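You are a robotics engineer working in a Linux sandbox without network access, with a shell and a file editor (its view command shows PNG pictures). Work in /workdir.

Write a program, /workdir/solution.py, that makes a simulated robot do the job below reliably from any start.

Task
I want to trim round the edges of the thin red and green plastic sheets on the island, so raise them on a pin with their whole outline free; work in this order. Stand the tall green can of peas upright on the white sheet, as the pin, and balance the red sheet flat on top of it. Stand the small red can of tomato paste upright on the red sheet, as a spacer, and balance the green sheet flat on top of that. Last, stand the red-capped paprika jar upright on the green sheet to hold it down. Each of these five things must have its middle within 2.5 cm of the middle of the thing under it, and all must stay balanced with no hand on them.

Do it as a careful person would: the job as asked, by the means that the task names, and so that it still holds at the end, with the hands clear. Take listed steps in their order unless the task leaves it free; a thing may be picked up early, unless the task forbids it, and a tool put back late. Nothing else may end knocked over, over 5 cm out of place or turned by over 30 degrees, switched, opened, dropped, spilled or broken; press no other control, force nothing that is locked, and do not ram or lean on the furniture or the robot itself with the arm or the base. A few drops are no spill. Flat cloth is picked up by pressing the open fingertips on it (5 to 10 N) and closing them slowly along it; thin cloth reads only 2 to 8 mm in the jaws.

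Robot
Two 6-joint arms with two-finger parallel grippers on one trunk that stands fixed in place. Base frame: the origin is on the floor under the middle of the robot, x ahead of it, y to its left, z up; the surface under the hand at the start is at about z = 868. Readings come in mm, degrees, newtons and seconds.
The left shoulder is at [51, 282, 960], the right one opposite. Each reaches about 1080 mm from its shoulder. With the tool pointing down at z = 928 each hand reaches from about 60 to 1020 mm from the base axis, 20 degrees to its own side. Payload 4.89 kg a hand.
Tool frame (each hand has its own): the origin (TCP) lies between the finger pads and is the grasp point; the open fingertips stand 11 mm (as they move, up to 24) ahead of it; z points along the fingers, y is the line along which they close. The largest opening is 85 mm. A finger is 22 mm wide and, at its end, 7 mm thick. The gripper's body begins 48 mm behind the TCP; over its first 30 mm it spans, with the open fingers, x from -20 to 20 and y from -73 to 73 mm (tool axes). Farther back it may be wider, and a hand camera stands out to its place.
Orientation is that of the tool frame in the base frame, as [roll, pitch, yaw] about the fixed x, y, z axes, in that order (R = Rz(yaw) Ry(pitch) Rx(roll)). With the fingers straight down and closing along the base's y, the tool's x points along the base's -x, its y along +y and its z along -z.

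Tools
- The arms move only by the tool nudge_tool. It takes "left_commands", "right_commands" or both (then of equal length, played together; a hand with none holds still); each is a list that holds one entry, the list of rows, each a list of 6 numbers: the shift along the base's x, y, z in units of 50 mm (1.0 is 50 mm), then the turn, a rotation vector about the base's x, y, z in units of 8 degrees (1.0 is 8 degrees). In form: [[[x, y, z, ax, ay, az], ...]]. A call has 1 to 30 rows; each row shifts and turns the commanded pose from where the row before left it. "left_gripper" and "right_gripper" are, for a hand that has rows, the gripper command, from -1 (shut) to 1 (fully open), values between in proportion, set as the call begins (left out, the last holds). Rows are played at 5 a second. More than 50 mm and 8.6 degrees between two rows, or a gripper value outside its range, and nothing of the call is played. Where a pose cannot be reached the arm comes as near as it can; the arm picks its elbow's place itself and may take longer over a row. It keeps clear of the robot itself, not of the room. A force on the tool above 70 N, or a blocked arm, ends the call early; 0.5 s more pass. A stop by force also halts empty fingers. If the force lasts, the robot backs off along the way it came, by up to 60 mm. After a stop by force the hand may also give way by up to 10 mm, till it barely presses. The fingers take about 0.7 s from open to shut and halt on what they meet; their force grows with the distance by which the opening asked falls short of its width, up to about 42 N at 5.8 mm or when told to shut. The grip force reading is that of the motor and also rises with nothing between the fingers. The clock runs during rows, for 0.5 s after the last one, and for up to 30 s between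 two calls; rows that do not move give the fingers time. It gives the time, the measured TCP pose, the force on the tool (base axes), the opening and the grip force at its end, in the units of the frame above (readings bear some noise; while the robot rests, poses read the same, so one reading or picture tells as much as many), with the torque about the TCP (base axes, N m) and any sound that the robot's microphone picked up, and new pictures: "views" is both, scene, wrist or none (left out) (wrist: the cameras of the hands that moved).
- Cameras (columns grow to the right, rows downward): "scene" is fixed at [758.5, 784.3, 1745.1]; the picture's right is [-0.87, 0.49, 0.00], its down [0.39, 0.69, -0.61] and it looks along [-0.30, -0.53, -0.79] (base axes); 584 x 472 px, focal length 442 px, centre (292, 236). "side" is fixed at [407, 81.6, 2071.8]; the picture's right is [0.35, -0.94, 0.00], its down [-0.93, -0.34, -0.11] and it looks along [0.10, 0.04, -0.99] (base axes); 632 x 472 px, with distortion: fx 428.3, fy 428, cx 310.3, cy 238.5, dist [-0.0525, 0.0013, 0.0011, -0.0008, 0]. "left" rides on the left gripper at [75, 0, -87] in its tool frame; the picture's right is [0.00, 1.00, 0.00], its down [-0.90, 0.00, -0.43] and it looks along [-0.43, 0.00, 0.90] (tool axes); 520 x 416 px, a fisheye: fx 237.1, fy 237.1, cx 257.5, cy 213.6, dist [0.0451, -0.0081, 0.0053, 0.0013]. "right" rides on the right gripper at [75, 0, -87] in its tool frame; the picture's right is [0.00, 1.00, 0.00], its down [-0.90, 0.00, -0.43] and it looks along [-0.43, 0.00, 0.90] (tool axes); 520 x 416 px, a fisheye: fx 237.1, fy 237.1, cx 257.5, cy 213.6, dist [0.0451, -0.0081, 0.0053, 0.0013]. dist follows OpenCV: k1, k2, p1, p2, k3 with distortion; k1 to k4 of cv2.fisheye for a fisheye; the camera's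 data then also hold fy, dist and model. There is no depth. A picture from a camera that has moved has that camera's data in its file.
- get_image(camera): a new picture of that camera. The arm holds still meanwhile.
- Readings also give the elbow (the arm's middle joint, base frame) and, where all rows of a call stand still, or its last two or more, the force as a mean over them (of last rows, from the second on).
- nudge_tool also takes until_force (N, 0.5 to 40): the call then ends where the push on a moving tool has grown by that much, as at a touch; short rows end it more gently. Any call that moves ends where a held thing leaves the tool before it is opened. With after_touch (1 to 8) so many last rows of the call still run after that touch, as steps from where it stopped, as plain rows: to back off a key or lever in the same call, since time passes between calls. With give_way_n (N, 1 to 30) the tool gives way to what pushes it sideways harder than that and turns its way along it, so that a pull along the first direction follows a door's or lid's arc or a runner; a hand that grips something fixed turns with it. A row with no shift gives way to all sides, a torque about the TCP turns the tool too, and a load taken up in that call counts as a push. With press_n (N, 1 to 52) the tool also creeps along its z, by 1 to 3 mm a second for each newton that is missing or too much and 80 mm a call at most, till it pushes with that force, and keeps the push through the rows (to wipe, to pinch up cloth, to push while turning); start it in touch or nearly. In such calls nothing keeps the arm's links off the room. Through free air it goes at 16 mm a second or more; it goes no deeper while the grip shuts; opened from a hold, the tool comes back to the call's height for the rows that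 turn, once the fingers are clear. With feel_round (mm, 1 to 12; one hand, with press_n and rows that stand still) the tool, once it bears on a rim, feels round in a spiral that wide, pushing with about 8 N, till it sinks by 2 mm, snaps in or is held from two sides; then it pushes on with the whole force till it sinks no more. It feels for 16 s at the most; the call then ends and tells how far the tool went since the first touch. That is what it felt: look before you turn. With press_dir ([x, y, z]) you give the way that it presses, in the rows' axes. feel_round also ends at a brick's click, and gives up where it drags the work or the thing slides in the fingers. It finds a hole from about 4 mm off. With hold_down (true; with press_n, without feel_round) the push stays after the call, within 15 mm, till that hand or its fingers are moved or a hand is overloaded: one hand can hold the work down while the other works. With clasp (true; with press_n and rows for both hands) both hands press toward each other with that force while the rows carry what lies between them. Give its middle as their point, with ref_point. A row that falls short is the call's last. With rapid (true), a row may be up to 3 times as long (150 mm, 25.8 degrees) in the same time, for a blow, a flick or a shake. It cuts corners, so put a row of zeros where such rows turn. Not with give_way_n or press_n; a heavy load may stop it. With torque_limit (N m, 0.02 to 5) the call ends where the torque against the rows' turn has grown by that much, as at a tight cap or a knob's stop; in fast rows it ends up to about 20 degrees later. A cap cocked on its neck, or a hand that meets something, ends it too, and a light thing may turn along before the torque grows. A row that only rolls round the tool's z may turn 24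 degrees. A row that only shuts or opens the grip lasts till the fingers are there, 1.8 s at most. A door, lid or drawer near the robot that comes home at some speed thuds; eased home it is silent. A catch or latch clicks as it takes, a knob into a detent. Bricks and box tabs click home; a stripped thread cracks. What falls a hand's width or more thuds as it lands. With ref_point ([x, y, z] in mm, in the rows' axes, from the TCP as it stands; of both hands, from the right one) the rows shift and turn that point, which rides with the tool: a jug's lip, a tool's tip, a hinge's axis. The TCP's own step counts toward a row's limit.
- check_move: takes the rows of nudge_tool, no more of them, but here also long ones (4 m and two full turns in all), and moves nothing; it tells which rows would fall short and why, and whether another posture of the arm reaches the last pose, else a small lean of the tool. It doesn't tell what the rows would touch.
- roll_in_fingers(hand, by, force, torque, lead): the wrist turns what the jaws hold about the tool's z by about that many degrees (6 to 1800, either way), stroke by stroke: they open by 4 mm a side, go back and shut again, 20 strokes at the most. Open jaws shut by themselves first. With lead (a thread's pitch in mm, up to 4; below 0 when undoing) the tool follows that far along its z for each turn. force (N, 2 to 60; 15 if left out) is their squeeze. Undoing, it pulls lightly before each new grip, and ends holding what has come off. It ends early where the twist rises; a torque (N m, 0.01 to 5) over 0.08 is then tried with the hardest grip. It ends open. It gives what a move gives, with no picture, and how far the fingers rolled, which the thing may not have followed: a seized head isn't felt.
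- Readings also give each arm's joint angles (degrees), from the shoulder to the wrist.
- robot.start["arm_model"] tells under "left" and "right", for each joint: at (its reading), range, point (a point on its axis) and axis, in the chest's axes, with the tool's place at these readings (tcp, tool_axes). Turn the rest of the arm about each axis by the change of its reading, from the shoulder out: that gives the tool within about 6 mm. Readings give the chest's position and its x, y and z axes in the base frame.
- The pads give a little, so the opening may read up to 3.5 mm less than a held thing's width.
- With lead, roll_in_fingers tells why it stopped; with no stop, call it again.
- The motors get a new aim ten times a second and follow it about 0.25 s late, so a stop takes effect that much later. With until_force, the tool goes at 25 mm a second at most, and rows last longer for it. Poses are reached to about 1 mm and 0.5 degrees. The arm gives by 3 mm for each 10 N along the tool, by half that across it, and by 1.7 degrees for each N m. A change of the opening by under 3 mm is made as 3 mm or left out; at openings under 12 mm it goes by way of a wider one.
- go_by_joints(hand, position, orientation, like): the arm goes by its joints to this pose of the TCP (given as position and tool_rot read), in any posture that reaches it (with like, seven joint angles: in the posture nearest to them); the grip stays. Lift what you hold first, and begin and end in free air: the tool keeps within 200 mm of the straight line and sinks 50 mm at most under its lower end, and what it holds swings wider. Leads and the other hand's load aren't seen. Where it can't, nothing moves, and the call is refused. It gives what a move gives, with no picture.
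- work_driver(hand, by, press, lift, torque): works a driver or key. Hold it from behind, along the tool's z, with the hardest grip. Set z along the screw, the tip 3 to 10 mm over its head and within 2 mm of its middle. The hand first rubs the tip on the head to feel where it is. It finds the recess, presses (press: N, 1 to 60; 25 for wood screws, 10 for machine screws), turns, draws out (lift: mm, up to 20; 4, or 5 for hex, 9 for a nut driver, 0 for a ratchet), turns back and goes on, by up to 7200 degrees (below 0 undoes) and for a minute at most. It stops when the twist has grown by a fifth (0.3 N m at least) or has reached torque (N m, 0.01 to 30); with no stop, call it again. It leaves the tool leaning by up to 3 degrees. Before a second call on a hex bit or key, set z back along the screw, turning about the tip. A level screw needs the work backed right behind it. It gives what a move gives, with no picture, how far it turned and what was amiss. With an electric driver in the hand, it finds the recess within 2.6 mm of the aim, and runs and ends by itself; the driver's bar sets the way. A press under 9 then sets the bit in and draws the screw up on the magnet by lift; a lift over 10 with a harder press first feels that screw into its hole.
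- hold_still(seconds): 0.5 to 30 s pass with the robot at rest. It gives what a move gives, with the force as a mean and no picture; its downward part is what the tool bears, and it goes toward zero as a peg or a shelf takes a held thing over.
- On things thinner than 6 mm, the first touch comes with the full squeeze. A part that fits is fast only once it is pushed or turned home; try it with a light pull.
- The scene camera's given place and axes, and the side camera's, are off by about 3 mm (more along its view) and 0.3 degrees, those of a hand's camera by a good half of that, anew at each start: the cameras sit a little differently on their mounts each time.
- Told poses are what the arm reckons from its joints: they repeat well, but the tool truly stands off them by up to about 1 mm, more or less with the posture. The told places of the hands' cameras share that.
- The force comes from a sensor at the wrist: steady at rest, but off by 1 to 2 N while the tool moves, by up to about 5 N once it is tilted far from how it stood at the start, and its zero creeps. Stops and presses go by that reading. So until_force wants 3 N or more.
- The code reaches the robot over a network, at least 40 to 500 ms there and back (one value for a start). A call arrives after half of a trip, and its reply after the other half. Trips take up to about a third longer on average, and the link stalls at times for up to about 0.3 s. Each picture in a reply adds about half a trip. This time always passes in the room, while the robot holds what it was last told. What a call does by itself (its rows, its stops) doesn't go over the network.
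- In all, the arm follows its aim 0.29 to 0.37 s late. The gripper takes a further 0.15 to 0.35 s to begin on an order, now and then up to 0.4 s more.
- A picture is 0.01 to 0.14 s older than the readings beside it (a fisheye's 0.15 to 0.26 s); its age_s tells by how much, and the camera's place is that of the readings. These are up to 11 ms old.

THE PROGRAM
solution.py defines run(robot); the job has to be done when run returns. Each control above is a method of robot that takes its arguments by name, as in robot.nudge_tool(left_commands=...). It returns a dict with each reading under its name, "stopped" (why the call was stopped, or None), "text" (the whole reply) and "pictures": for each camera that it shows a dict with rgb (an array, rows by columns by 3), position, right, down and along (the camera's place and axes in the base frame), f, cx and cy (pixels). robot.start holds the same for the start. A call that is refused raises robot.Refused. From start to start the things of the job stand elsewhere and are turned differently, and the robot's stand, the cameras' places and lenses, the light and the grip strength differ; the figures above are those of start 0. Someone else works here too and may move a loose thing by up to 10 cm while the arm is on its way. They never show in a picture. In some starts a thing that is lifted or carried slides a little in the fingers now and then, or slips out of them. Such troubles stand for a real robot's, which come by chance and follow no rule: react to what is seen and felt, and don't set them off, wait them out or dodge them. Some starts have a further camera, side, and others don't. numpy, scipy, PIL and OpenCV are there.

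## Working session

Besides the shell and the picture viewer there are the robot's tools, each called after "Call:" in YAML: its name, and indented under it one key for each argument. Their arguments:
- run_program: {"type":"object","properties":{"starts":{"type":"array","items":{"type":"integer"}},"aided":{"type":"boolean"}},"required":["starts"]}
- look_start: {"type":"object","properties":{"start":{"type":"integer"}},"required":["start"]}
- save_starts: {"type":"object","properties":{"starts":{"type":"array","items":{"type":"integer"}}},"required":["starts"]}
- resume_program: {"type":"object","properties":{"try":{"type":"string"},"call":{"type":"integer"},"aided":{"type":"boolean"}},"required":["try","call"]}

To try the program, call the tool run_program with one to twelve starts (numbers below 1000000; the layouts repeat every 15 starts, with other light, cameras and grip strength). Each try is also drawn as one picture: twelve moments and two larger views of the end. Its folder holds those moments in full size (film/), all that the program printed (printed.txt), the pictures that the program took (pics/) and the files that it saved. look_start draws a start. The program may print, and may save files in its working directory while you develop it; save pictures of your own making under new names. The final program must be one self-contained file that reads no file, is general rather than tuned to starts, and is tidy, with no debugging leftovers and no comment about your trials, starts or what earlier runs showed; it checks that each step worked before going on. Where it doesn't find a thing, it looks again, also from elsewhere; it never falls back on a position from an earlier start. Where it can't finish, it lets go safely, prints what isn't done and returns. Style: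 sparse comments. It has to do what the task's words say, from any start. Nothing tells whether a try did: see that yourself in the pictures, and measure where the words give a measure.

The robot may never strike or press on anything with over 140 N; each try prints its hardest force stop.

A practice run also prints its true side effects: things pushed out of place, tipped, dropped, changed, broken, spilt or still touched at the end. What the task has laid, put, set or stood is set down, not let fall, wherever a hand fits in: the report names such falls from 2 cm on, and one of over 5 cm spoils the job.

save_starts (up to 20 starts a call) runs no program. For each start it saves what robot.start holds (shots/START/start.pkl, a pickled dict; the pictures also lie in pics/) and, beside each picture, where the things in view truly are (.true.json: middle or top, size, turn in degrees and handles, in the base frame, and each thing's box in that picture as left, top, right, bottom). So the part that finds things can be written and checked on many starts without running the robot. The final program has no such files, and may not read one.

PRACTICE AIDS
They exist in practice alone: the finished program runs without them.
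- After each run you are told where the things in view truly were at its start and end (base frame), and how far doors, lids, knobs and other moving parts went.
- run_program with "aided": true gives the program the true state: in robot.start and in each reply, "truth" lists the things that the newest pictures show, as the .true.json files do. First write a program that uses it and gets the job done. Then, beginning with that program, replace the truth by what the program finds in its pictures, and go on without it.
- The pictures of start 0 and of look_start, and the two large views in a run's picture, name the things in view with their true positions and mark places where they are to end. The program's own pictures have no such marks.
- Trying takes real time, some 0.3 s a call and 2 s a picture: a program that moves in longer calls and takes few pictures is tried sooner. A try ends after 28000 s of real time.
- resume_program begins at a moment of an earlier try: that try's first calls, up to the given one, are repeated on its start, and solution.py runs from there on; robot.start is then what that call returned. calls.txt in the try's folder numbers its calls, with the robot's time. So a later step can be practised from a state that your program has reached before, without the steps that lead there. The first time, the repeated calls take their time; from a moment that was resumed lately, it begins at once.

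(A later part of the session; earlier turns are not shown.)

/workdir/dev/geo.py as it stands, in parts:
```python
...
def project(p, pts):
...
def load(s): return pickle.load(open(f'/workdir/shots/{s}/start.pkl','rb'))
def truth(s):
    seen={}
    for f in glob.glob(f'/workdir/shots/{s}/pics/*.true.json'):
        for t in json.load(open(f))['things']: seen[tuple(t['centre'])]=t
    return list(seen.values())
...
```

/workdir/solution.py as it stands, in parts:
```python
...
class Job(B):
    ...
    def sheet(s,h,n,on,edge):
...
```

View /tmp/o.png

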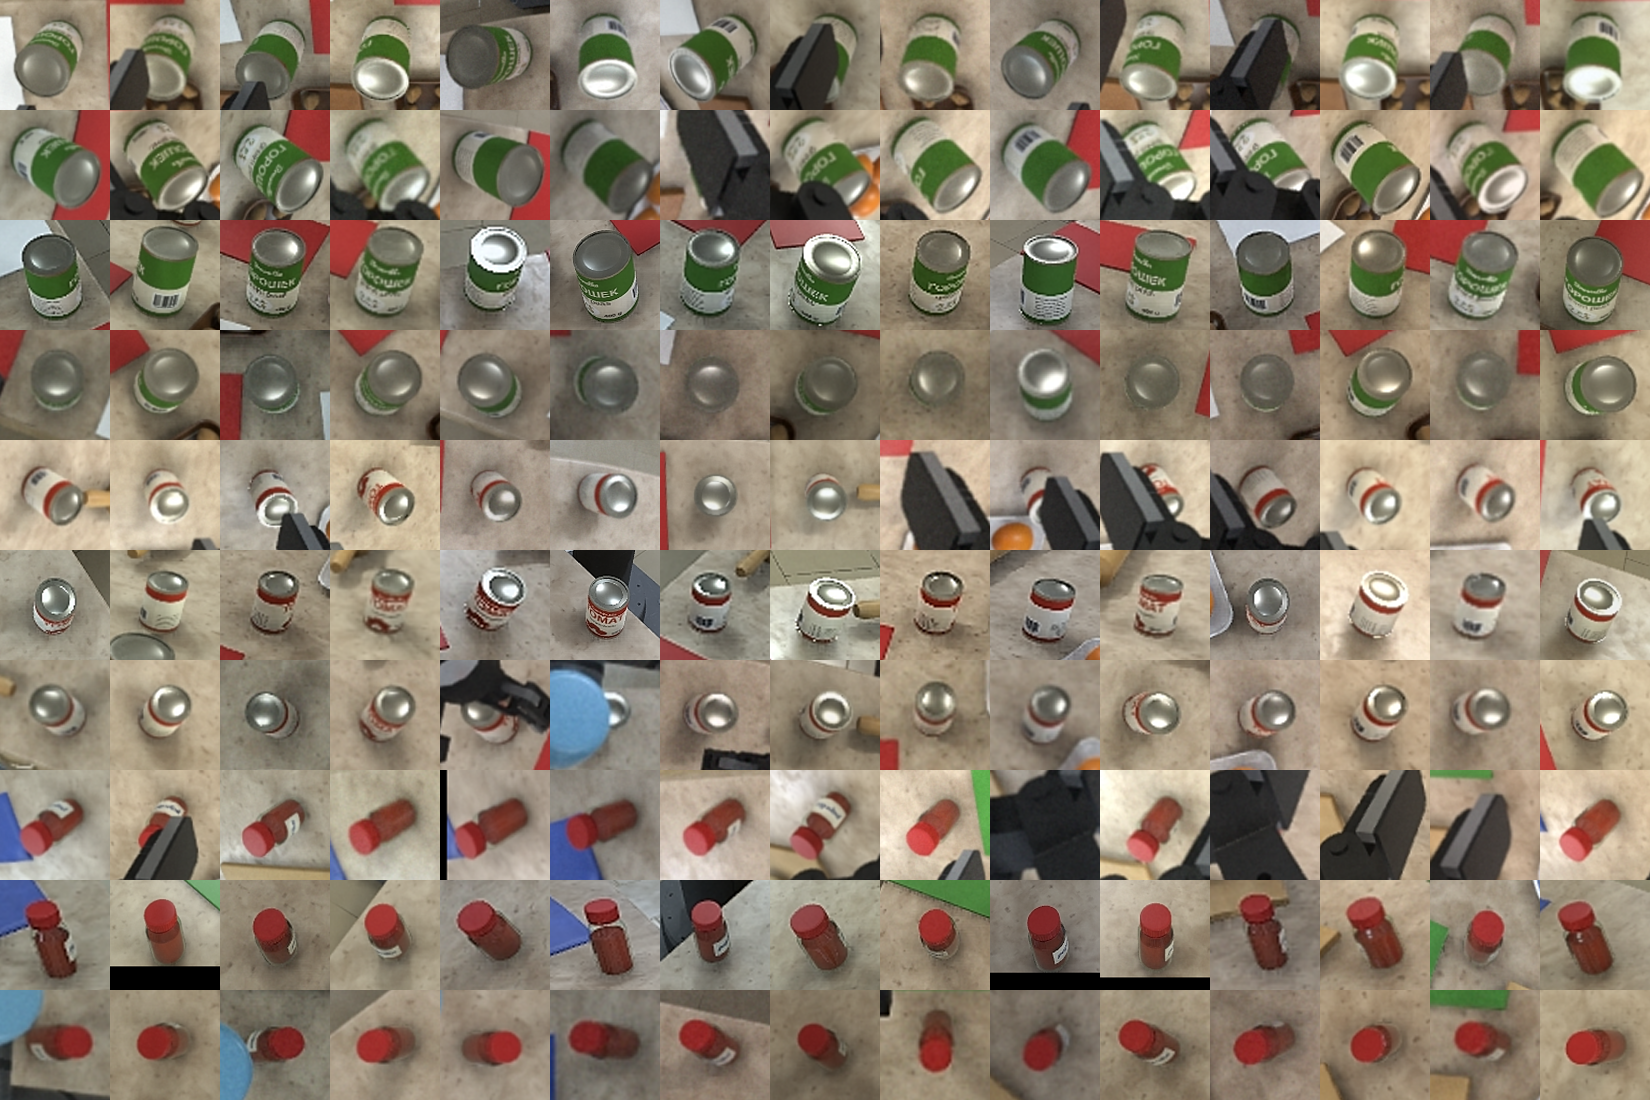

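```bash
cd /workdir
cat > dev/data.py <<'EOF'
import pickle,glob,numpy as np
def records(pattern='/workdir/runs/00[34]_start*/data.pkl'):
    for f in sorted(glob.glob(pattern)):
        for i,(tag,pics,known,st) in enumerate(pickle.load(open(f,'rb'))):
            yield f.split('/')[-2],i,tag,pics,known,st
EOF
cd dev; python3 - <<'EOF'
from geo import *; from data import *
np.set_printoptions(precision=2,suppress=True,linewidth=200)
def samp(p,pts):
    uv=project(p,pts).reshape(-1,1,2).astype(np.float32)
    ok=(uv[:,0,0]>0)&(uv[:,0,0]<p['rgb'].shape[1]-1)&(uv[:,0,1]>0)&(uv[:,0,1]<p['rgb'].shape[0]-1)
    return cv2.remap(p['rgb'],uv[...,0],uv[...,1],1)[:,0][ok].astype(float)
G=np.stack(np.meshgrid(np.arange(520,950,20.),np.arange(-700,700,20.),[868.]),-1).reshape(-1,3)
last=None
for run,i,tag,pics,known,st in records('/workdir/runs/004_start1*/data.pkl'):
    if 'left' in pics and run!='004_start13' and i%3==0:
        c=samp(pics['left'],G); c=c[c.min(1)>60]; m=np.median(c,0); print(run,tag,m,m/m[1])
# band profiles
prof={}
for run,i,tag,pics,known,st in records():
    if 'scene' not in pics or tag not in('start','placed peas','placed red'): continue
    for n,r,h in (('peas',36.5,108),('tomato',26.5,70),('jar',22,95)):
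        if n not in known or known[n]['tilt']>1: continue
        p=pics['scene']; c=np.array(known[n]['centre']); d=p['position']-c; a=np.arctan2(d[1],d[0])+np.linspace(-.6,.6,7)
        zs=np.arange(-6,h+8,3.); row=[]
        for z in zs:
            s=samp(p,np.c_[c[0]+r*np.cos(a),c[1]+r*np.sin(a),np.full(7,c[2]-h/2+z)])
            if len(s)<7: break
            R,Gc,B=s.T; row.append(np.median((Gc-np.maximum(R,B))/(Gc+10) if n=='peas' else (R-Gc-np.maximum(Gc-B,0))/(R+10)))
        else: prof.setdefault(n,[]).append(row)
for n in prof: print(n,[(int(-6+3*i),round(float(v),2)) for i,v in enumerate(np.median(prof[n],0))])
EOF
```

```text
004_start1 start [198. 181. 155.] [1.09 1.   0.86]
004_start1 gripped peas [201. 183. 154.] [1.1  1.   0.84]
004_start1 over peas [191. 174. 146.] [1.1  1.   0.84]
004_start1 dragged red [188. 179. 145.] [1.05 1.   0.81]
004_start1 gripped red [189. 173. 144.] [1.09 1.   0.83]
004_start1 up red [186.5 168.  139. ] [1.11 1.   0.83]
004_start1 placed red [190. 173. 144.] [1.1  1.   0.83]
004_start1 lift tomato [186. 170. 140.] [1.09 1.   0.82]
004_start1 over tomato [196.  178.  149.5] [1.1  1.   0.84]
004_start1 lost green [190. 179. 156.] [1.06 1.   0.87]
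004_start1 pre green [123.  120.  107.5] [1.02 1.   0.9 ]
004_start1 side green [193. 175. 149.] [1.1  1.   0.85]
004_start1 end [190. 174. 147.] [1.09 1.   0.84]
004_start10 start [215. 199. 169.] [1.08 1.   0.85]
004_start10 gripped peas [164.5 151.  133.5] [1.09 1.   0.88]
004_start10 over peas [183.  172.  148.5] [1.06 1.   0.86]
004_start10 dragged red [176. 162. 141.] [1.09 1.   0.87]
004_start10 gripped red [195. 181. 156.] [1.08 1.   0.86]
004_start10 up red [183. 169. 147.] [1.08 1.   0.87]
004_start10 placed red [196. 182. 157.] [1.08 1.   0.86]
004_start10 lift tomato [182. 168. 145.] [1.08 1.   0.86]
004_start10 over tomato [195. 181. 157.] [1.08 1.   0.87]
004_start10 placed green [177. 165. 148.] [1.07 1.   0.9 ]
peas [(-6, 0.01), (-3, 0.03), (0, 0.04), (3, 0.05), (6, 0.05), (9, 0.05), (12, 0.04), (15, 0.03), (18, 0.02), (21, 0.01), (24, 0.01), (27, 0.01), (30, 0.01), (33, 0.01), (36, 0.01), (39, 0.01), (42, 0.01), (45, 0.02), (48, 0.02), (51, 0.05), (54, 0.08), (57, 0.18), (60, 0.25), (63, 0.28), (66, 0.22), (69, 0.17), (72, 0.23), (75, 0.25), (78, 0.29), (81, 0.33), (84, 0.34), (87, 0.32), (90, 0.31), (93, 0.31), (96, 0.17), (99, 0.1), (102, 0.05), (105, 0.03), (108, 0.03), (111, 0.01), (114, 0.0)]
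tomato [(-6, -0.04), (-3, -0.04), (0, -0.02), (3, 0.0), (6, 0.01), (9, 0.07), (12, 0.02), (15, -0.02), (18, -0.04), (21, -0.04), (24, -0.04), (27, -0.05), (30, -0.05), (33, -0.06), (36, -0.05), (39, -0.05), (42, -0.03), (45, 0.02), (48, 0.07), (51, 0.11), (54, 0.19), (57, 0.22), (60, 0.26), (63, 0.24), (66, 0.26), (69, 0.16), (72, -0.02), (75, -0.06)]
jar [(-6, -0.04), (-3, -0.04), (0, -0.03), (3, -0.01), (6, 0.05), (9, 0.08), (12, 0.09), (15, 0.1), (18, 0.12), (21, 0.15), (24, 0.2), (27, 0.22), (30, 0.22), (33, 0.23), (36, 0.24), (39, 0.25), (42, 0.25), (45, 0.26), (48, 0.3), (51, 0.31), (54, 0.31), (57, 0.32), (60, 0.32), (63, 0.33), (66, 0.33), (69, 0.34), (72, 0.36), (75, 0.41), (78, 0.44), (81, 0.5), (84, 0.52), (87, 0.55), (90, 0.57), (93, 0.55), (96, 0.57), (99, 0.58), (102, 0.59)]
```

```bash
cd /workdir/dev; python3 - <<'EOF'
from geo import *; from data import *
want=['hover peas','gripped peas','over peas','hover tomato','up tomato','placed tomato','hover jar','over jar','placed jar','hover green','over green','side red']
got={}
for run,i,tag,pics,known,st in records('/workdir/runs/004_start10/data.pkl'):
    if tag in want:
        k=[c for c in pics if c in('left','right')][0]; got[tag]=pics[k]['rgb']
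ims=[cv2.resize(got[w],(455,364)) for w in want]
cv2.imwrite('/tmp/o2.png',np.vstack([np.hstack(ims[i:i+3]) for i in range(0,12,3)])[...,::-1])
EOF
```

```text
(no output)
```

View /tmp/o2.png

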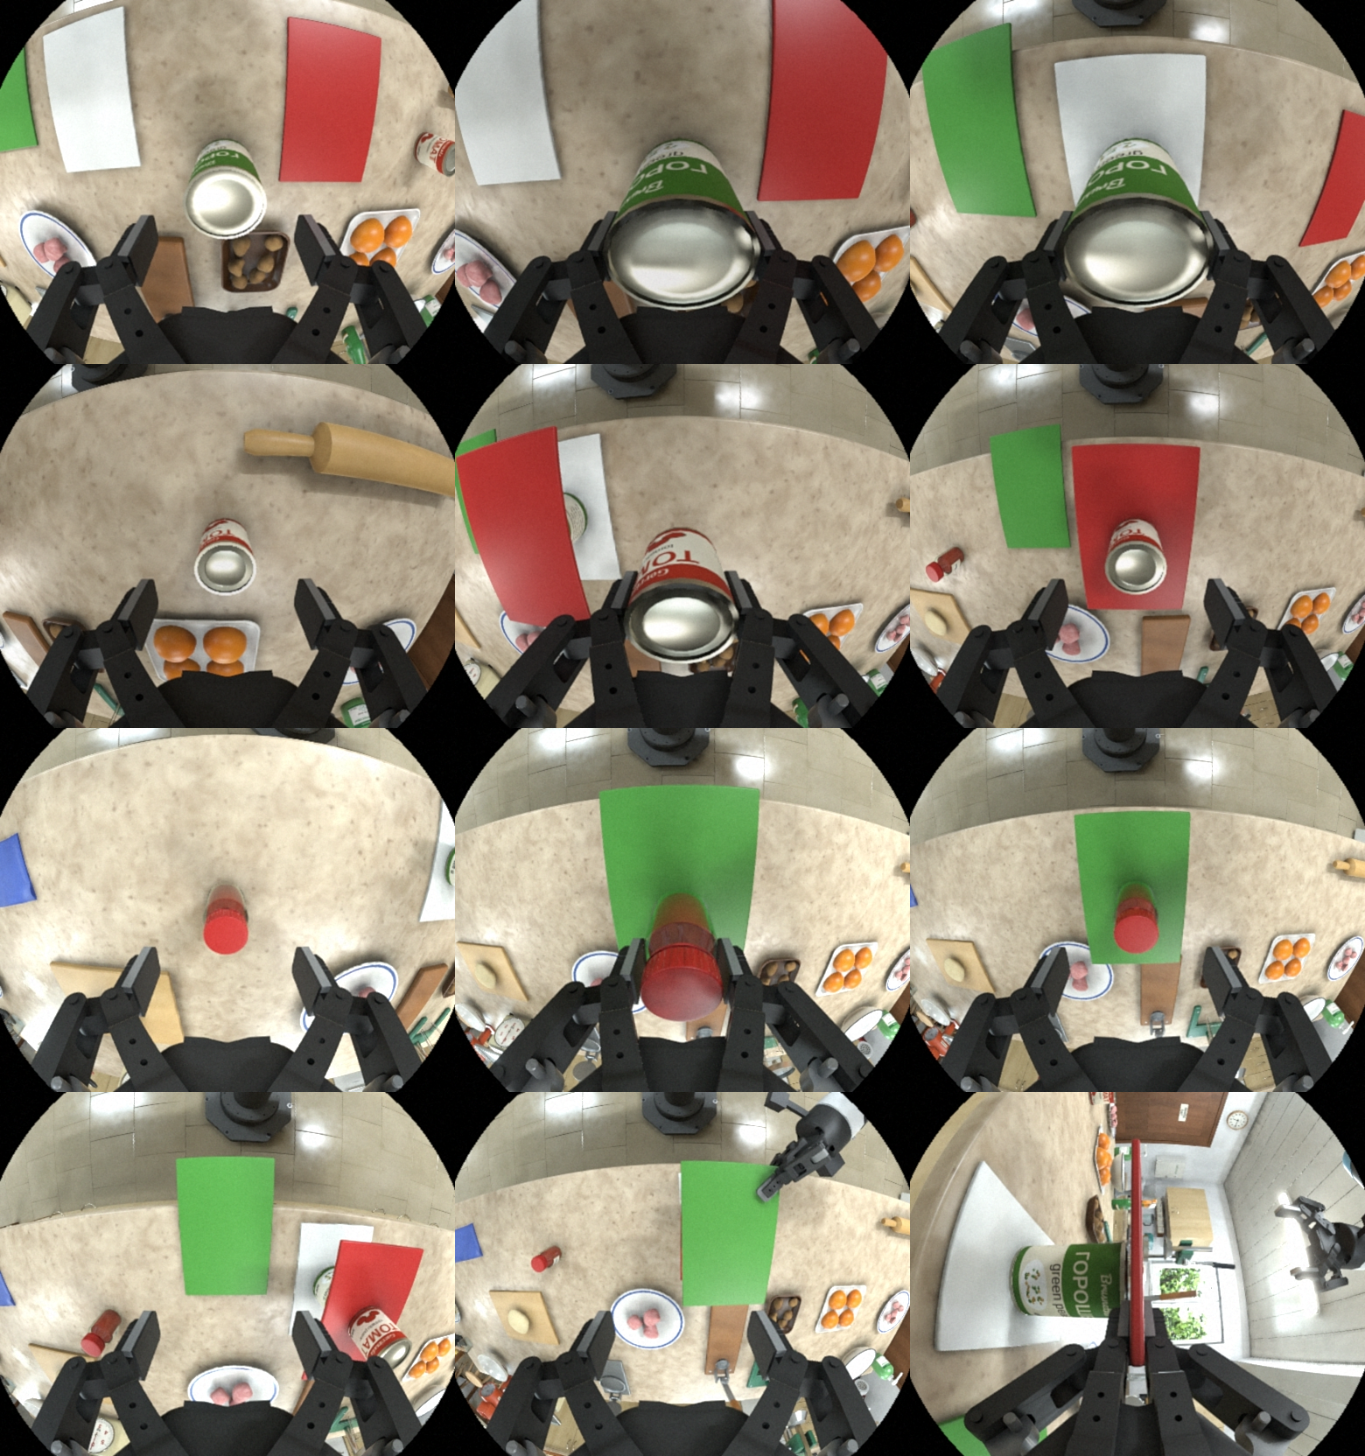

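```bash
cd /workdir/dev; python3 - <<'EOF'
from geo import *; from data import *
out={'peas':[],'tomato':[],'jar':[]}
for run,i,tag,pics,known,st in records():
    for cam in ('left','right'):
        if cam not in pics: continue
        p=pics[cam]
        for n,r,h in (('peas',36.5,108),('tomato',26.5,70),('jar',23,95)):
            if n not in known or known[n]['tilt']>1: continue
            c=np.array(known[n]['centre']); d=p['position']-c; D=np.linalg.norm(d); el=np.degrees(np.arcsin(d[2]/D))
            if not((tag=='side red' and n=='peas') or (tag=='side green' and n=='tomato') or (n=='jar' and tag in('hover green','dragged green') and D<330)): continue
            if len(out[n])>=4: continue
            e=np.array([-d[1],d[0],0]); e/=np.linalg.norm(e); f=np.array([d[0],d[1],0]); f/=np.linalg.norm(f)
            Z,U=np.meshgrid(np.arange(120,-10,-1/3),np.arange(-45,45,1/3),indexing='ij')
            P=c+np.array([0,0,1])*(Z[...,None]-h/2)+e*U[...,None]+f*np.sqrt(np.maximum(r*r-U*U,0))[...,None]
            uv=project(p,P).astype(np.float32); im=cv2.remap(p['rgb'],uv[...,0],uv[...,1],cv2.INTER_CUBIC)
            for z in range(0,120,10): cv2.line(im,(120,(120-z)*3),(150,(120-z)*3),(0,255,255),1); cv2.putText(im,str(z),(0,(120-z)*3+4),0,.4,(0,255,255))
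            out[n].append(im)
cv2.imwrite('/tmp/o3.png',np.vstack([np.hstack(v+[v[0]*0]*(4-len(v))) for v in out.values()])[...,::-1])
EOF
```

```text
(no output)
```

View /tmp/o3.png

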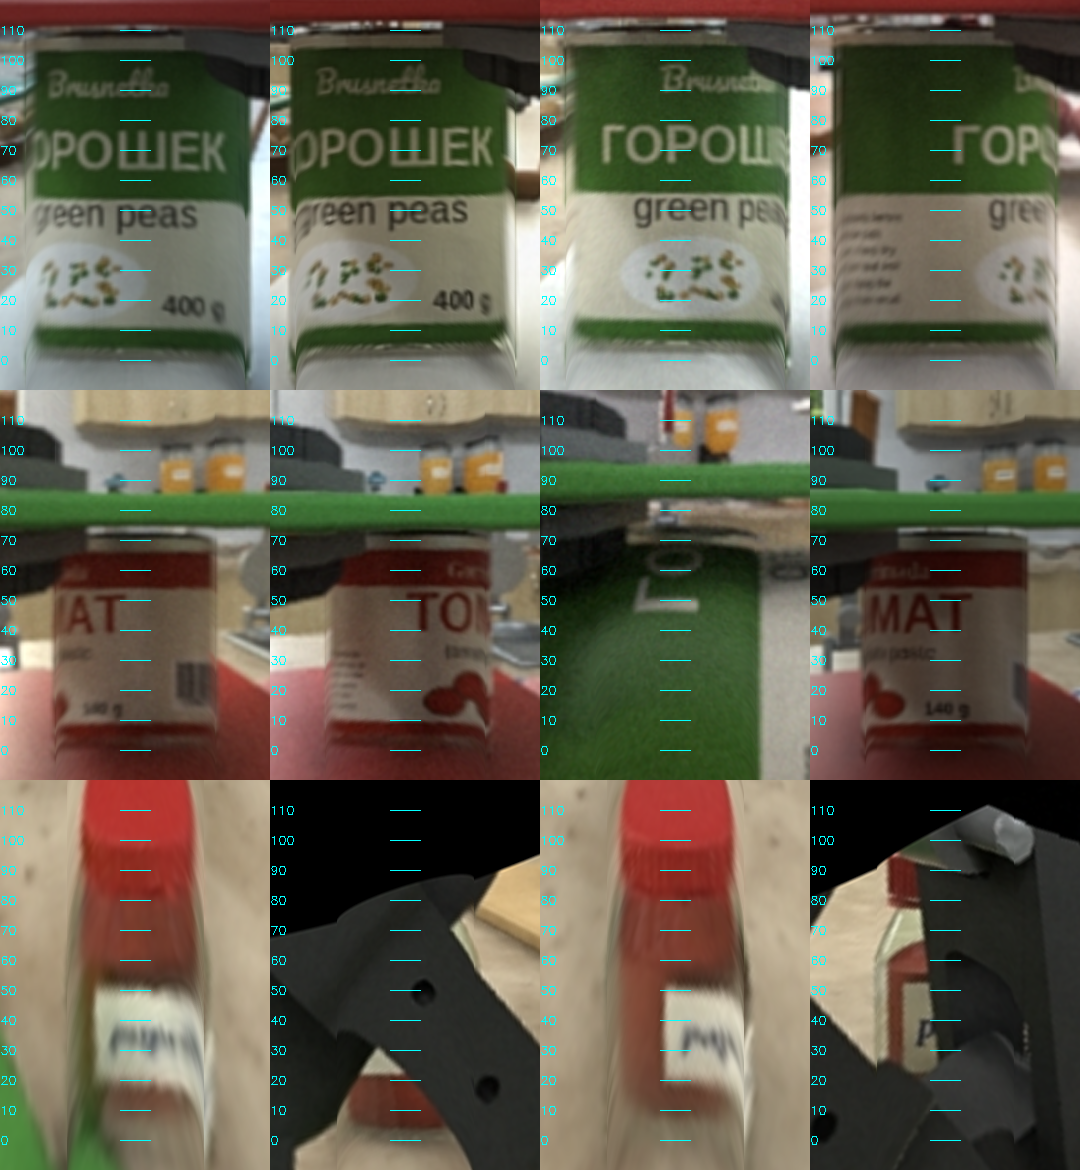

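```bash
cd /workdir/dev
cat > p0_head.py <<'EOF'
"""Stack peas, red sheet, tomato paste, green sheet and paprika on the white sheet.

Lengths are in mm and angles in degrees, in the robot's base frame.
"""
from dataclasses import dataclass
from itertools import product

import cv2
import numpy as np
from scipy.spatial.transform import Rotation

TABLE = 868.0
UP = np.array([0.0, 0.0, 1.0])
AREA = ((330.0, 960.0), (-820.0, 820.0))
SHEET_HALF = np.array([110.0, 70.0, 3.0])


@dataclass(frozen=True)
class Kind:
    """A sheet (no radius), or a can or jar with a coloured band or cap."""
    name: str
    colour: str
    height: float = 6.0
    radius: float = 0.0
    band: tuple = ()
    cap_radius: float = 0.0
    grip_depth: float = 0.0


WHITE = Kind("white sheet", "white")
PEAS = Kind("can of peas", "green", 108.0, 36.5, (55.0, 104.0), grip_depth=22.0)
RED = Kind("red sheet", "red")
PASTE = Kind("can of tomato paste", "red", 70.0, 26.5, (54.0, 66.0), grip_depth=22.0)
GREEN = Kind("green sheet", "green")
JAR = Kind("paprika jar", "red", 95.0, 24.0, (78.0, 95.0), 19.5, grip_depth=30.0)
STACK = (WHITE, PEAS, RED, PASTE, GREEN, JAR)


def unit(v):
    return v / (np.linalg.norm(v, axis=-1, keepdims=True) + 1e-9)


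def turn(vector):
    return Rotation.from_rotvec(vector, degrees=True).as_matrix()


def turn_between(start, end):
    return Rotation.from_matrix(end @ start.T).as_rotvec(degrees=True)


def heading(degrees):
    return turn(UP * degrees)[:, 0]


def bearing(v):
    return np.degrees(np.arctan2(v[1], v[0]))


@dataclass
class Pose:
    at: np.ndarray
    axes: np.ndarray

    def __matmul__(self, other):
        return Pose(self.at + self.axes @ other.at, self.axes @ other.axes)

    def inverse(self):
        return Pose(-self.axes.T @ self.at, self.axes.T)

    def shifted(self, by):
        return Pose(self.at + by, self.axes)

    def raised_to(self, z):
        return self.shifted(UP * (z - self.at[2]))

    def toward(self, other, part):
        return Pose(self.at + part * (other.at - self.at),
                    turn(part * turn_between(self.axes, other.axes)) @ self.axes)

    def gap_to(self, other):
        """Distance and angle to another pose."""
        return np.linalg.norm(other.at - self.at), np.linalg.norm(turn_between(self.axes, other.axes))

    @property
    def tilt(self):
        return np.degrees(np.arccos(np.clip(self.axes[2, 2], -1, 1)))


EOF
cat > p1_vision.py <<'EOF'
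# ---------------------------------------------------------------- seeing

def project(camera, points):
    """Pixel columns and rows of base-frame points; far outside for what is behind the lens."""
    axes = np.array([camera["right"], camera["down"], camera["along"]])
    x, y, z = np.moveaxis((points - np.asarray(camera["position"])) @ axes.T, -1, 0)
    k = camera.get("dist")
    if camera.get("model") == "fisheye":
        r = np.hypot(x, y) + 1e-9
        t = np.arctan2(r, z)
        t2 = t * t
        scale = t * (1 + t2 * (k[0] + t2 * (k[1] + t2 * (k[2] + t2 * k[3])))) / r
        u, v, seen = x * scale, y * scale, t < 1.08
    else:
        u, v = x / np.maximum(z, 1.0), y / np.maximum(z, 1.0)
        r2 = u * u + v * v
        seen = (z > 1) & (r2 < 2)
        if k is not None:
            gain = 1 + r2 * (k[0] + r2 * (k[1] + r2 * k[4]))
            u, v = (u * gain + 2 * k[2] * u * v + k[3] * (r2 + 2 * u * u),
                    v * gain + 2 * k[3] * u * v + k[2] * (r2 + 2 * v * v))
    column = np.where(seen, camera["cx"] + camera["f"] * u, -99)
    row = np.where(seen, camera["cy"] + camera.get("fy", camera["f"]) * v, -99)
    return column.astype(np.float32), row.astype(np.float32)


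def sample(camera, image, points):
    """Image values at a 2-D array of points; NaN where they are out of view."""
    return cv2.remap(image, *project(camera, points), cv2.INTER_LINEAR, borderValue=(np.nan,) * 4)


def grid(xs, ys, z):
    return np.stack(np.meshgrid(xs, ys, [z], indexing="ij"), -1)[:, :, 0]


def worktop_colour(camera):
    points = grid(np.arange(520.0, 950, 20), np.arange(-700.0, 700, 20), TABLE)
    rgb = sample(camera, camera["rgb"].astype(np.float32), points).reshape(-1, 3)
    rgb = rgb[np.isfinite(rgb[:, 0])]
    rgb = rgb[(rgb.min(1) > 60) & (rgb.min(1) > 0.6 * rgb.max(1))]
    return np.median(rgb, 0) if len(rgb) > 30 else np.array([185.0, 170.0, 146.0])


class View:
    """A picture, balanced on the worktop's beige, with a map for each colour sought."""

    def __init__(self, camera, cast):
        self.camera = camera
        self.eye = np.asarray(camera["position"], float)
        gain = np.array([1.09, 1.0, 0.86]) * cast[1] / cast / worktop_colour(camera)[1]
        self.rgb = cv2.GaussianBlur(camera["rgb"].astype(np.float32), (0, 0), 0.7) * gain.astype(np.float32)
        r, g, b = cv2.split(self.rgb)
        neutral = np.clip(np.minimum(b / (r + 0.02) - 0.8, 1.4 - b / (r + 0.02)) / 0.15, 0, 1)
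        neutral *= np.clip(2 - 15 * np.abs(g / (r + b + 0.02) - 0.495), 0, 1)
        maps = {"red": (r - g - np.maximum(g - b, 0)) / (r + 0.06) / 0.35,
                "green": (g - np.maximum(r, b)) / (g + 0.06) / 0.25,
                "white": neutral * np.clip((b - 0.55) / 0.45, 0, 1.3)}
        self.layers = {name: np.dstack([self.rgb, np.maximum(m, 0)]) for name, m in maps.items()}

    def amount(self, colour, points):
        return np.clip(np.nan_to_num(sample(self.camera, self.layers[colour], points)[..., 3]), 0, 1)

    def edge(self, colour, points, along, outward, blur):
        """Strength of any edge at the points, and of one that has the colour inside."""
        ray = points - self.eye
        across = unit(np.cross(along, ray))
        across *= np.sign((across * outward).sum(-1, keepdims=True))
        across *= blur * np.linalg.norm(ray, axis=-1, keepdims=True) / self.camera["f"]
        inner = sample(self.camera, self.layers[colour], points - across)
        outer = sample(self.camera, self.layers[colour], points + across)
        step = np.nan_to_num(inner - outer)
        level = np.nan_to_num(inner + outer)[..., :3].mean(-1) + 0.5
        plain = np.tanh(7 * np.linalg.norm(step[..., :3], axis=-1) / level)
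        return plain, np.tanh(2 * step[..., 3]) * (0.4 + 0.6 * plain)


def sheet_score(kind, view, at, axes, blur):
    """How well each of many poses of a sheet agrees with a view, up to 1."""
    long, short = np.linspace(-100, 100, 14), np.linspace(-60, 60, 9)
    rim = np.array([(x, s * 70, 3, 0, s, 0) for s in (-1, 1) for x in long]
                   + [(s * 110, y, 3, s, 0, 0) for s in (-1, 1) for y in short], float)
    face = np.array(list(product((-95, -50, 0, 50, 95), (-55, 0, 55), (3,))), float)
    to_base = axes.transpose(0, 2, 1)
    points, outward = at[:, None] + rim[:, :3] @ to_base, rim[:, 3:] @ to_base
    normal = axes[:, None, :, 2]
    if kind is not WHITE:
        points = points - 6 * normal * (((view.eye - points) * outward).sum(-1, keepdims=True) > 0)
    plain, coloured = view.edge(kind.colour, points, np.cross(normal, outward), outward, blur)
    if kind is WHITE:
        coloured = 0.6 * coloured + 0.4 * plain * view.amount(kind.colour, points - 8 * outward)
    filled = view.amount(kind.colour, at[:, None] + face @ to_base).mean(1)
    return coloured.mean(1) * np.minimum(1, 0.3 + filled)


def can_score(kind, view, at, axes, blur):
    """How well each of many poses of a can or jar agrees with a view, up to 1."""
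    axis, sight = axes[:, None, :, 2], (view.eye - at)[:, None]
    rise = (sight * axis).sum(-1, keepdims=True)
    front = unit(sight - rise * axis)
    side = np.cross(axis, front)
    radius = kind.cap_radius or kind.radius
    half = np.arccos(np.minimum(radius / ((sight * front).sum(-1, keepdims=True) + 1e-6), 0.98))
    foot = at[:, None] - axis * kind.height / 2
    low, high = kind.band

    def spot(angle, z, r=radius):
        radial = np.cos(angle) * front + np.sin(angle) * side
        return foot + r * radial + z * axis, radial

    def arc(angle, z, outward=None):
        points, radial = spot(angle, z)
        outward = radial if outward is None else outward
        return [e.mean(1) for e in view.edge(kind.colour, points, np.cross(axis, radial), outward, blur)]

    def flanks(z0, z1):
        points, radial = spot(half * np.repeat([-1, 1], 3)[:, None], np.tile(np.linspace(z0, z1, 3), 2)[:, None])
        return [e.mean(1) for e in view.edge(kind.colour, points, axis, radial, blur)]

    def amount(angle, z, r=radius):
        return view.amount(kind.colour, spot(angle, z, r)[0]).mean(1)

    near = half * np.linspace(-0.8, 0.8, 9)[:, None]
    far = half + (2 * np.pi - 2 * half) * np.linspace(0.03, 0.97, 14)[:, None]
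    around = np.arange(6)[:, None] * np.pi / 3
    from_above = rise > kind.height / 2
    lid = amount(around, kind.height, 0.6 * radius)
    band = amount(near, high - 0.3 * (high - low))
    if kind.cap_radius:
        rim = arc(far, kind.height)
        top = np.where(from_above[:, 0, 0], 0.3 * rim[0] + 0.7 * rim[1], arc(near, high, axis)[1])
        edges = (0.5 * top + 0.15 * flanks(low + 2, high - 2)[1] + 0.15 * flanks(15, 55)[1]
                 + 0.1 * arc(near, low, -axis)[0] + 0.1 * arc(near, 4, -axis)[0])
        return edges * np.where(from_above[:, 0, 0], lid, band) * band
    rim = arc(far, np.where(rise > 0, kind.height, 0))[0]
    edges = (0.28 * rim + 0.22 * arc(near, high, axis)[1] + 0.22 * arc(near, low, -axis)[1]
             + 0.08 * flanks(low + 3, high - 3)[1] + 0.1 * flanks(12, low - 6)[0] + 0.1 * arc(near, 4, -axis)[0])
    label = amount(near, 0.55 * low)
    return edges * np.minimum(1, 0.15 + 1.5 * band) * (1 - lid * from_above[:, 0, 0]) * (1 - 0.6 * label)


def score(kind, views, at, axes, blur):
    """Agreement of poses with several views: the best one counts most."""
    one = can_score if kind.radius else sheet_score
    each = np.maximum([one(kind, view, at, axes, blur) for view in views], 0)
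    return 0.6 * each.max(0) + 0.4 * each.mean(0)


def freedom(x=0, y=0, z=0, roll=0, pitch=0, yaw=0, axes=np.eye(3)):
    """Rows of shift and turn by which a pose is uncertain, along and about the axes."""
    rows = np.diag([x, y, z, roll, pitch, yaw]) @ np.kron(np.eye(2), axes.T)
    return rows[rows.any(1)]


def fit(kind, views, guess, free):
    """The pose near the guess that agrees best with the views, and its score."""
    random = np.random.default_rng(0)
    mean, spread = np.zeros(len(free)), np.eye(len(free))
    count = 50 * len(free)
    for blur in np.geomspace(5, 1.5, 8 + len(free)):
        draws = mean + random.standard_normal((count, len(free))) @ np.linalg.cholesky(spread).T
        draws[0] = mean
        moves = draws @ free
        at, axes = guess.at + moves[:, :3], turn(moves[:, 3:]) @ guess.axes
        scores = score(kind, views, at, axes, blur)
        best = np.argsort(0.003 * (draws ** 2).sum(1) - scores)[:count // 8]
        mean = draws[best].mean(0)
        spread = 0.2 * spread + np.cov(draws[best].T).reshape(spread.shape) + 1e-5 * np.eye(len(free))
    return Pose(at[best[0]], axes[best[0]]), scores[best[0]]


def lying(yaw):
    return turn(UP * yaw) @ turn([0, 90, 0])


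def search(kind, views, floor, toppled=False, area=AREA):
    """The best pose anywhere in the area of a thing that rests at the height of the floor."""
    if not kind.radius:
        pitch, lift, turns = 9, 3, [turn(UP * yaw) for yaw in range(0, 180, 6)]
    elif toppled:
        pitch, lift, turns = 6, kind.radius, [lying(yaw) for yaw in range(0, 360, 15)]
    else:
        pitch, lift, turns = 3, kind.height / 2, [np.eye(3)]
    places = grid(np.arange(*area[0], pitch), np.arange(*area[1], pitch), floor + lift)
    tries = []
    for axes in turns:
        if kind.radius:
            middle = places + axes[:, 2] * (np.mean(kind.band) - kind.height / 2)
            sights = [view.eye - middle for view in views]
            fronts = [unit(s - (s @ axes[:, 2])[..., None] * axes[:, 2]) for s in sights]
            radius = kind.cap_radius or kind.radius
            shown = [v.amount(kind.colour, middle + radius * f) for v, f in zip(views, fronts)]
        else:
            corners = [axes @ (x, y, 3) for x, y in product((-85, 85), (-45, 45))]
            shown = [np.mean([v.amount(kind.colour, places + c) for c in corners], 0) - 0.25 for v in views]
        at = places[np.max(shown, 0) > 0.35]
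        for part in np.array_split(at, len(at) // 3000 + 1) if len(at) else []:
            scores = score(kind, views, part, np.broadcast_to(axes, (len(part), 3, 3)), 3.0)
            tries += [(scores[i], Pose(part[i], axes)) for i in np.argsort(-scores)[:200]]
    seeds = []
    for _, pose in sorted(tries, key=lambda t: -t[0]):
        if len(seeds) < 4 and all(np.linalg.norm(pose.at - s.at) > 20 or pose.gap_to(s)[1] > 90 for s in seeds):
            seeds.append(pose)
    free = freedom(x=pitch, y=pitch, yaw=7 * (len(turns) > 1))
    return max((fit(kind, views, seed, free) for seed in seeds), key=lambda t: t[1], default=(None, 0.0))


EOF
cat > ev.py <<'EOF'
import time,sys
from data import records
import geo
exec(open('p0_head.py').read()+open('p1_vision.py').read())
np.set_printoptions(precision=1,suppress=True,linewidth=200)
K=dict(white=WHITE,peas=PEAS,red=RED,tomato=PASTE,green=GREEN,jar=JAR)
def start_truth(s):
    T=geo.truth(s); k={}
    for n,t in zip(('green','white','red'),sorted([t for t in T if t['name']=='pot stand'],key=lambda t:t['centre'][1])): k[n]=t
    for t in T:
        if t['name']=='tin': k['peas' if max(t['size'])>100 else 'tomato']=t
        if t['name']=='spice jar': k['jar']=t
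    return k
def tpose(t):
    c=np.array(t['centre'],float); c[2]=np.mean(t['foot_top_z']); return Pose(c,turn(UP*t['yaw']))
EOF
cat > t1.py <<'EOF'
exec(open('ev.py').read())
cams=sys.argv[1].split(',')
for s in eval(sys.argv[2]):
    d=geo.load(s); k=start_truth(s); V=[View(p,worktop_colour(p)) for c,p in d['pictures'].items() if c in cams]
    line=f'{s:3d}'; t0=time.time()
    for n,kind in K.items():
        pose,sc=search(kind,V,TABLE)
        e=np.linalg.norm(pose.at[:2]-k[n]['centre'][:2]) if pose else 999
        line+=f' | {n} {sc:.2f} {e:5.1f}'+('!!' if e>12 else '  ')
    print(line,f'{time.time()-t0:.1f}s')
EOF
python3 t1.py scene,left,right,side "range(15)"
```

```text
  0 | white 0.84   3.1   | peas 0.66   2.2   | red 0.83   2.8   | tomato 0.56  10.3   | green 0.82   2.4   | jar 0.77   4.7   6.5s
  1 | white 0.93   3.7   | peas 0.70   2.1   | red 0.93   3.7   | tomato 0.71   3.8   | green 0.89   3.9   | jar 0.73   4.8   6.2s
  2 | white 0.93   0.5   | peas 0.66   3.4   | red 0.87   0.5   | tomato 0.59   2.4   | green 0.90   0.6   | jar 0.82   1.1   6.5s
  3 | white 0.93   0.8   | peas 0.73   1.4   | red 0.92   1.7   | tomato 0.69   1.8   | green 0.88   1.3   | jar 0.83   3.8   6.4s
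  4 | white 0.86   3.4   | peas 0.74   0.9   | red 0.90   3.0   | tomato 0.62   3.4   | green 0.79   4.5   | jar 0.78   0.9   6.4s
  5 | white 0.90   3.9   | peas 0.67   5.8   | red 0.93   1.9   | tomato 0.48   6.7   | green 0.83   2.6   | jar 0.83   6.0   6.3s
  6 | white 0.86   4.8   | peas 0.55  12.0   | red 0.91   3.4   | tomato 0.55  11.6   | green 0.79   5.1   | jar 0.74   5.7   6.4s
  7 | white 0.90   3.6   | peas 0.51   5.1   | red 0.92   2.8   | tomato 0.47  15.8!! | green 0.85   3.4   | jar 0.79   6.5   6.2s
  8 | white 0.80   1.6   | peas 0.71   1.7   | red 0.86   1.1   | tomato 0.36   7.7   | green 0.82   1.7   | jar 0.85   3.2   5.9s
  9 | white 0.90   3.7   | peas 0.72   3.0   | red 0.87   3.3   | tomato 0.63  22.3!! | green 0.87   3.3   | jar 0.73   2.5   6.6s
 10 | white 0.89   3.8   | peas 0.61   5.6   | red 0.89   2.8   | tomato 0.63   7.7   | green 0.86   2.9   | jar 0.76   0.9   5.9s
 11 | white 0.92   2.3   | peas 0.66   1.4   | red 0.98   2.2   | tomato 0.66   0.6   | green 0.95   1.0   | jar 0.75   1.7   5.8s
 12 | white 0.91   1.1   | peas 0.75   2.3   | red 0.92   1.2   | tomato 0.56   3.7   | green 0.86   1.3   | jar 0.82   3.4   6.3s
 13 | white 0.89   4.0   | peas 0.66   6.3   | red 0.92   2.7   | tomato 0.65   9.6   | green 0.85   4.3   | jar 0.73   2.6   5.9s
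 14 | white 0.85   1.5   | peas 0.66   4.9   | red 0.91   2.4   | tomato 0.53   3.3   | green 0.85   2.6   | jar 0.72   5.7   5.8s
```

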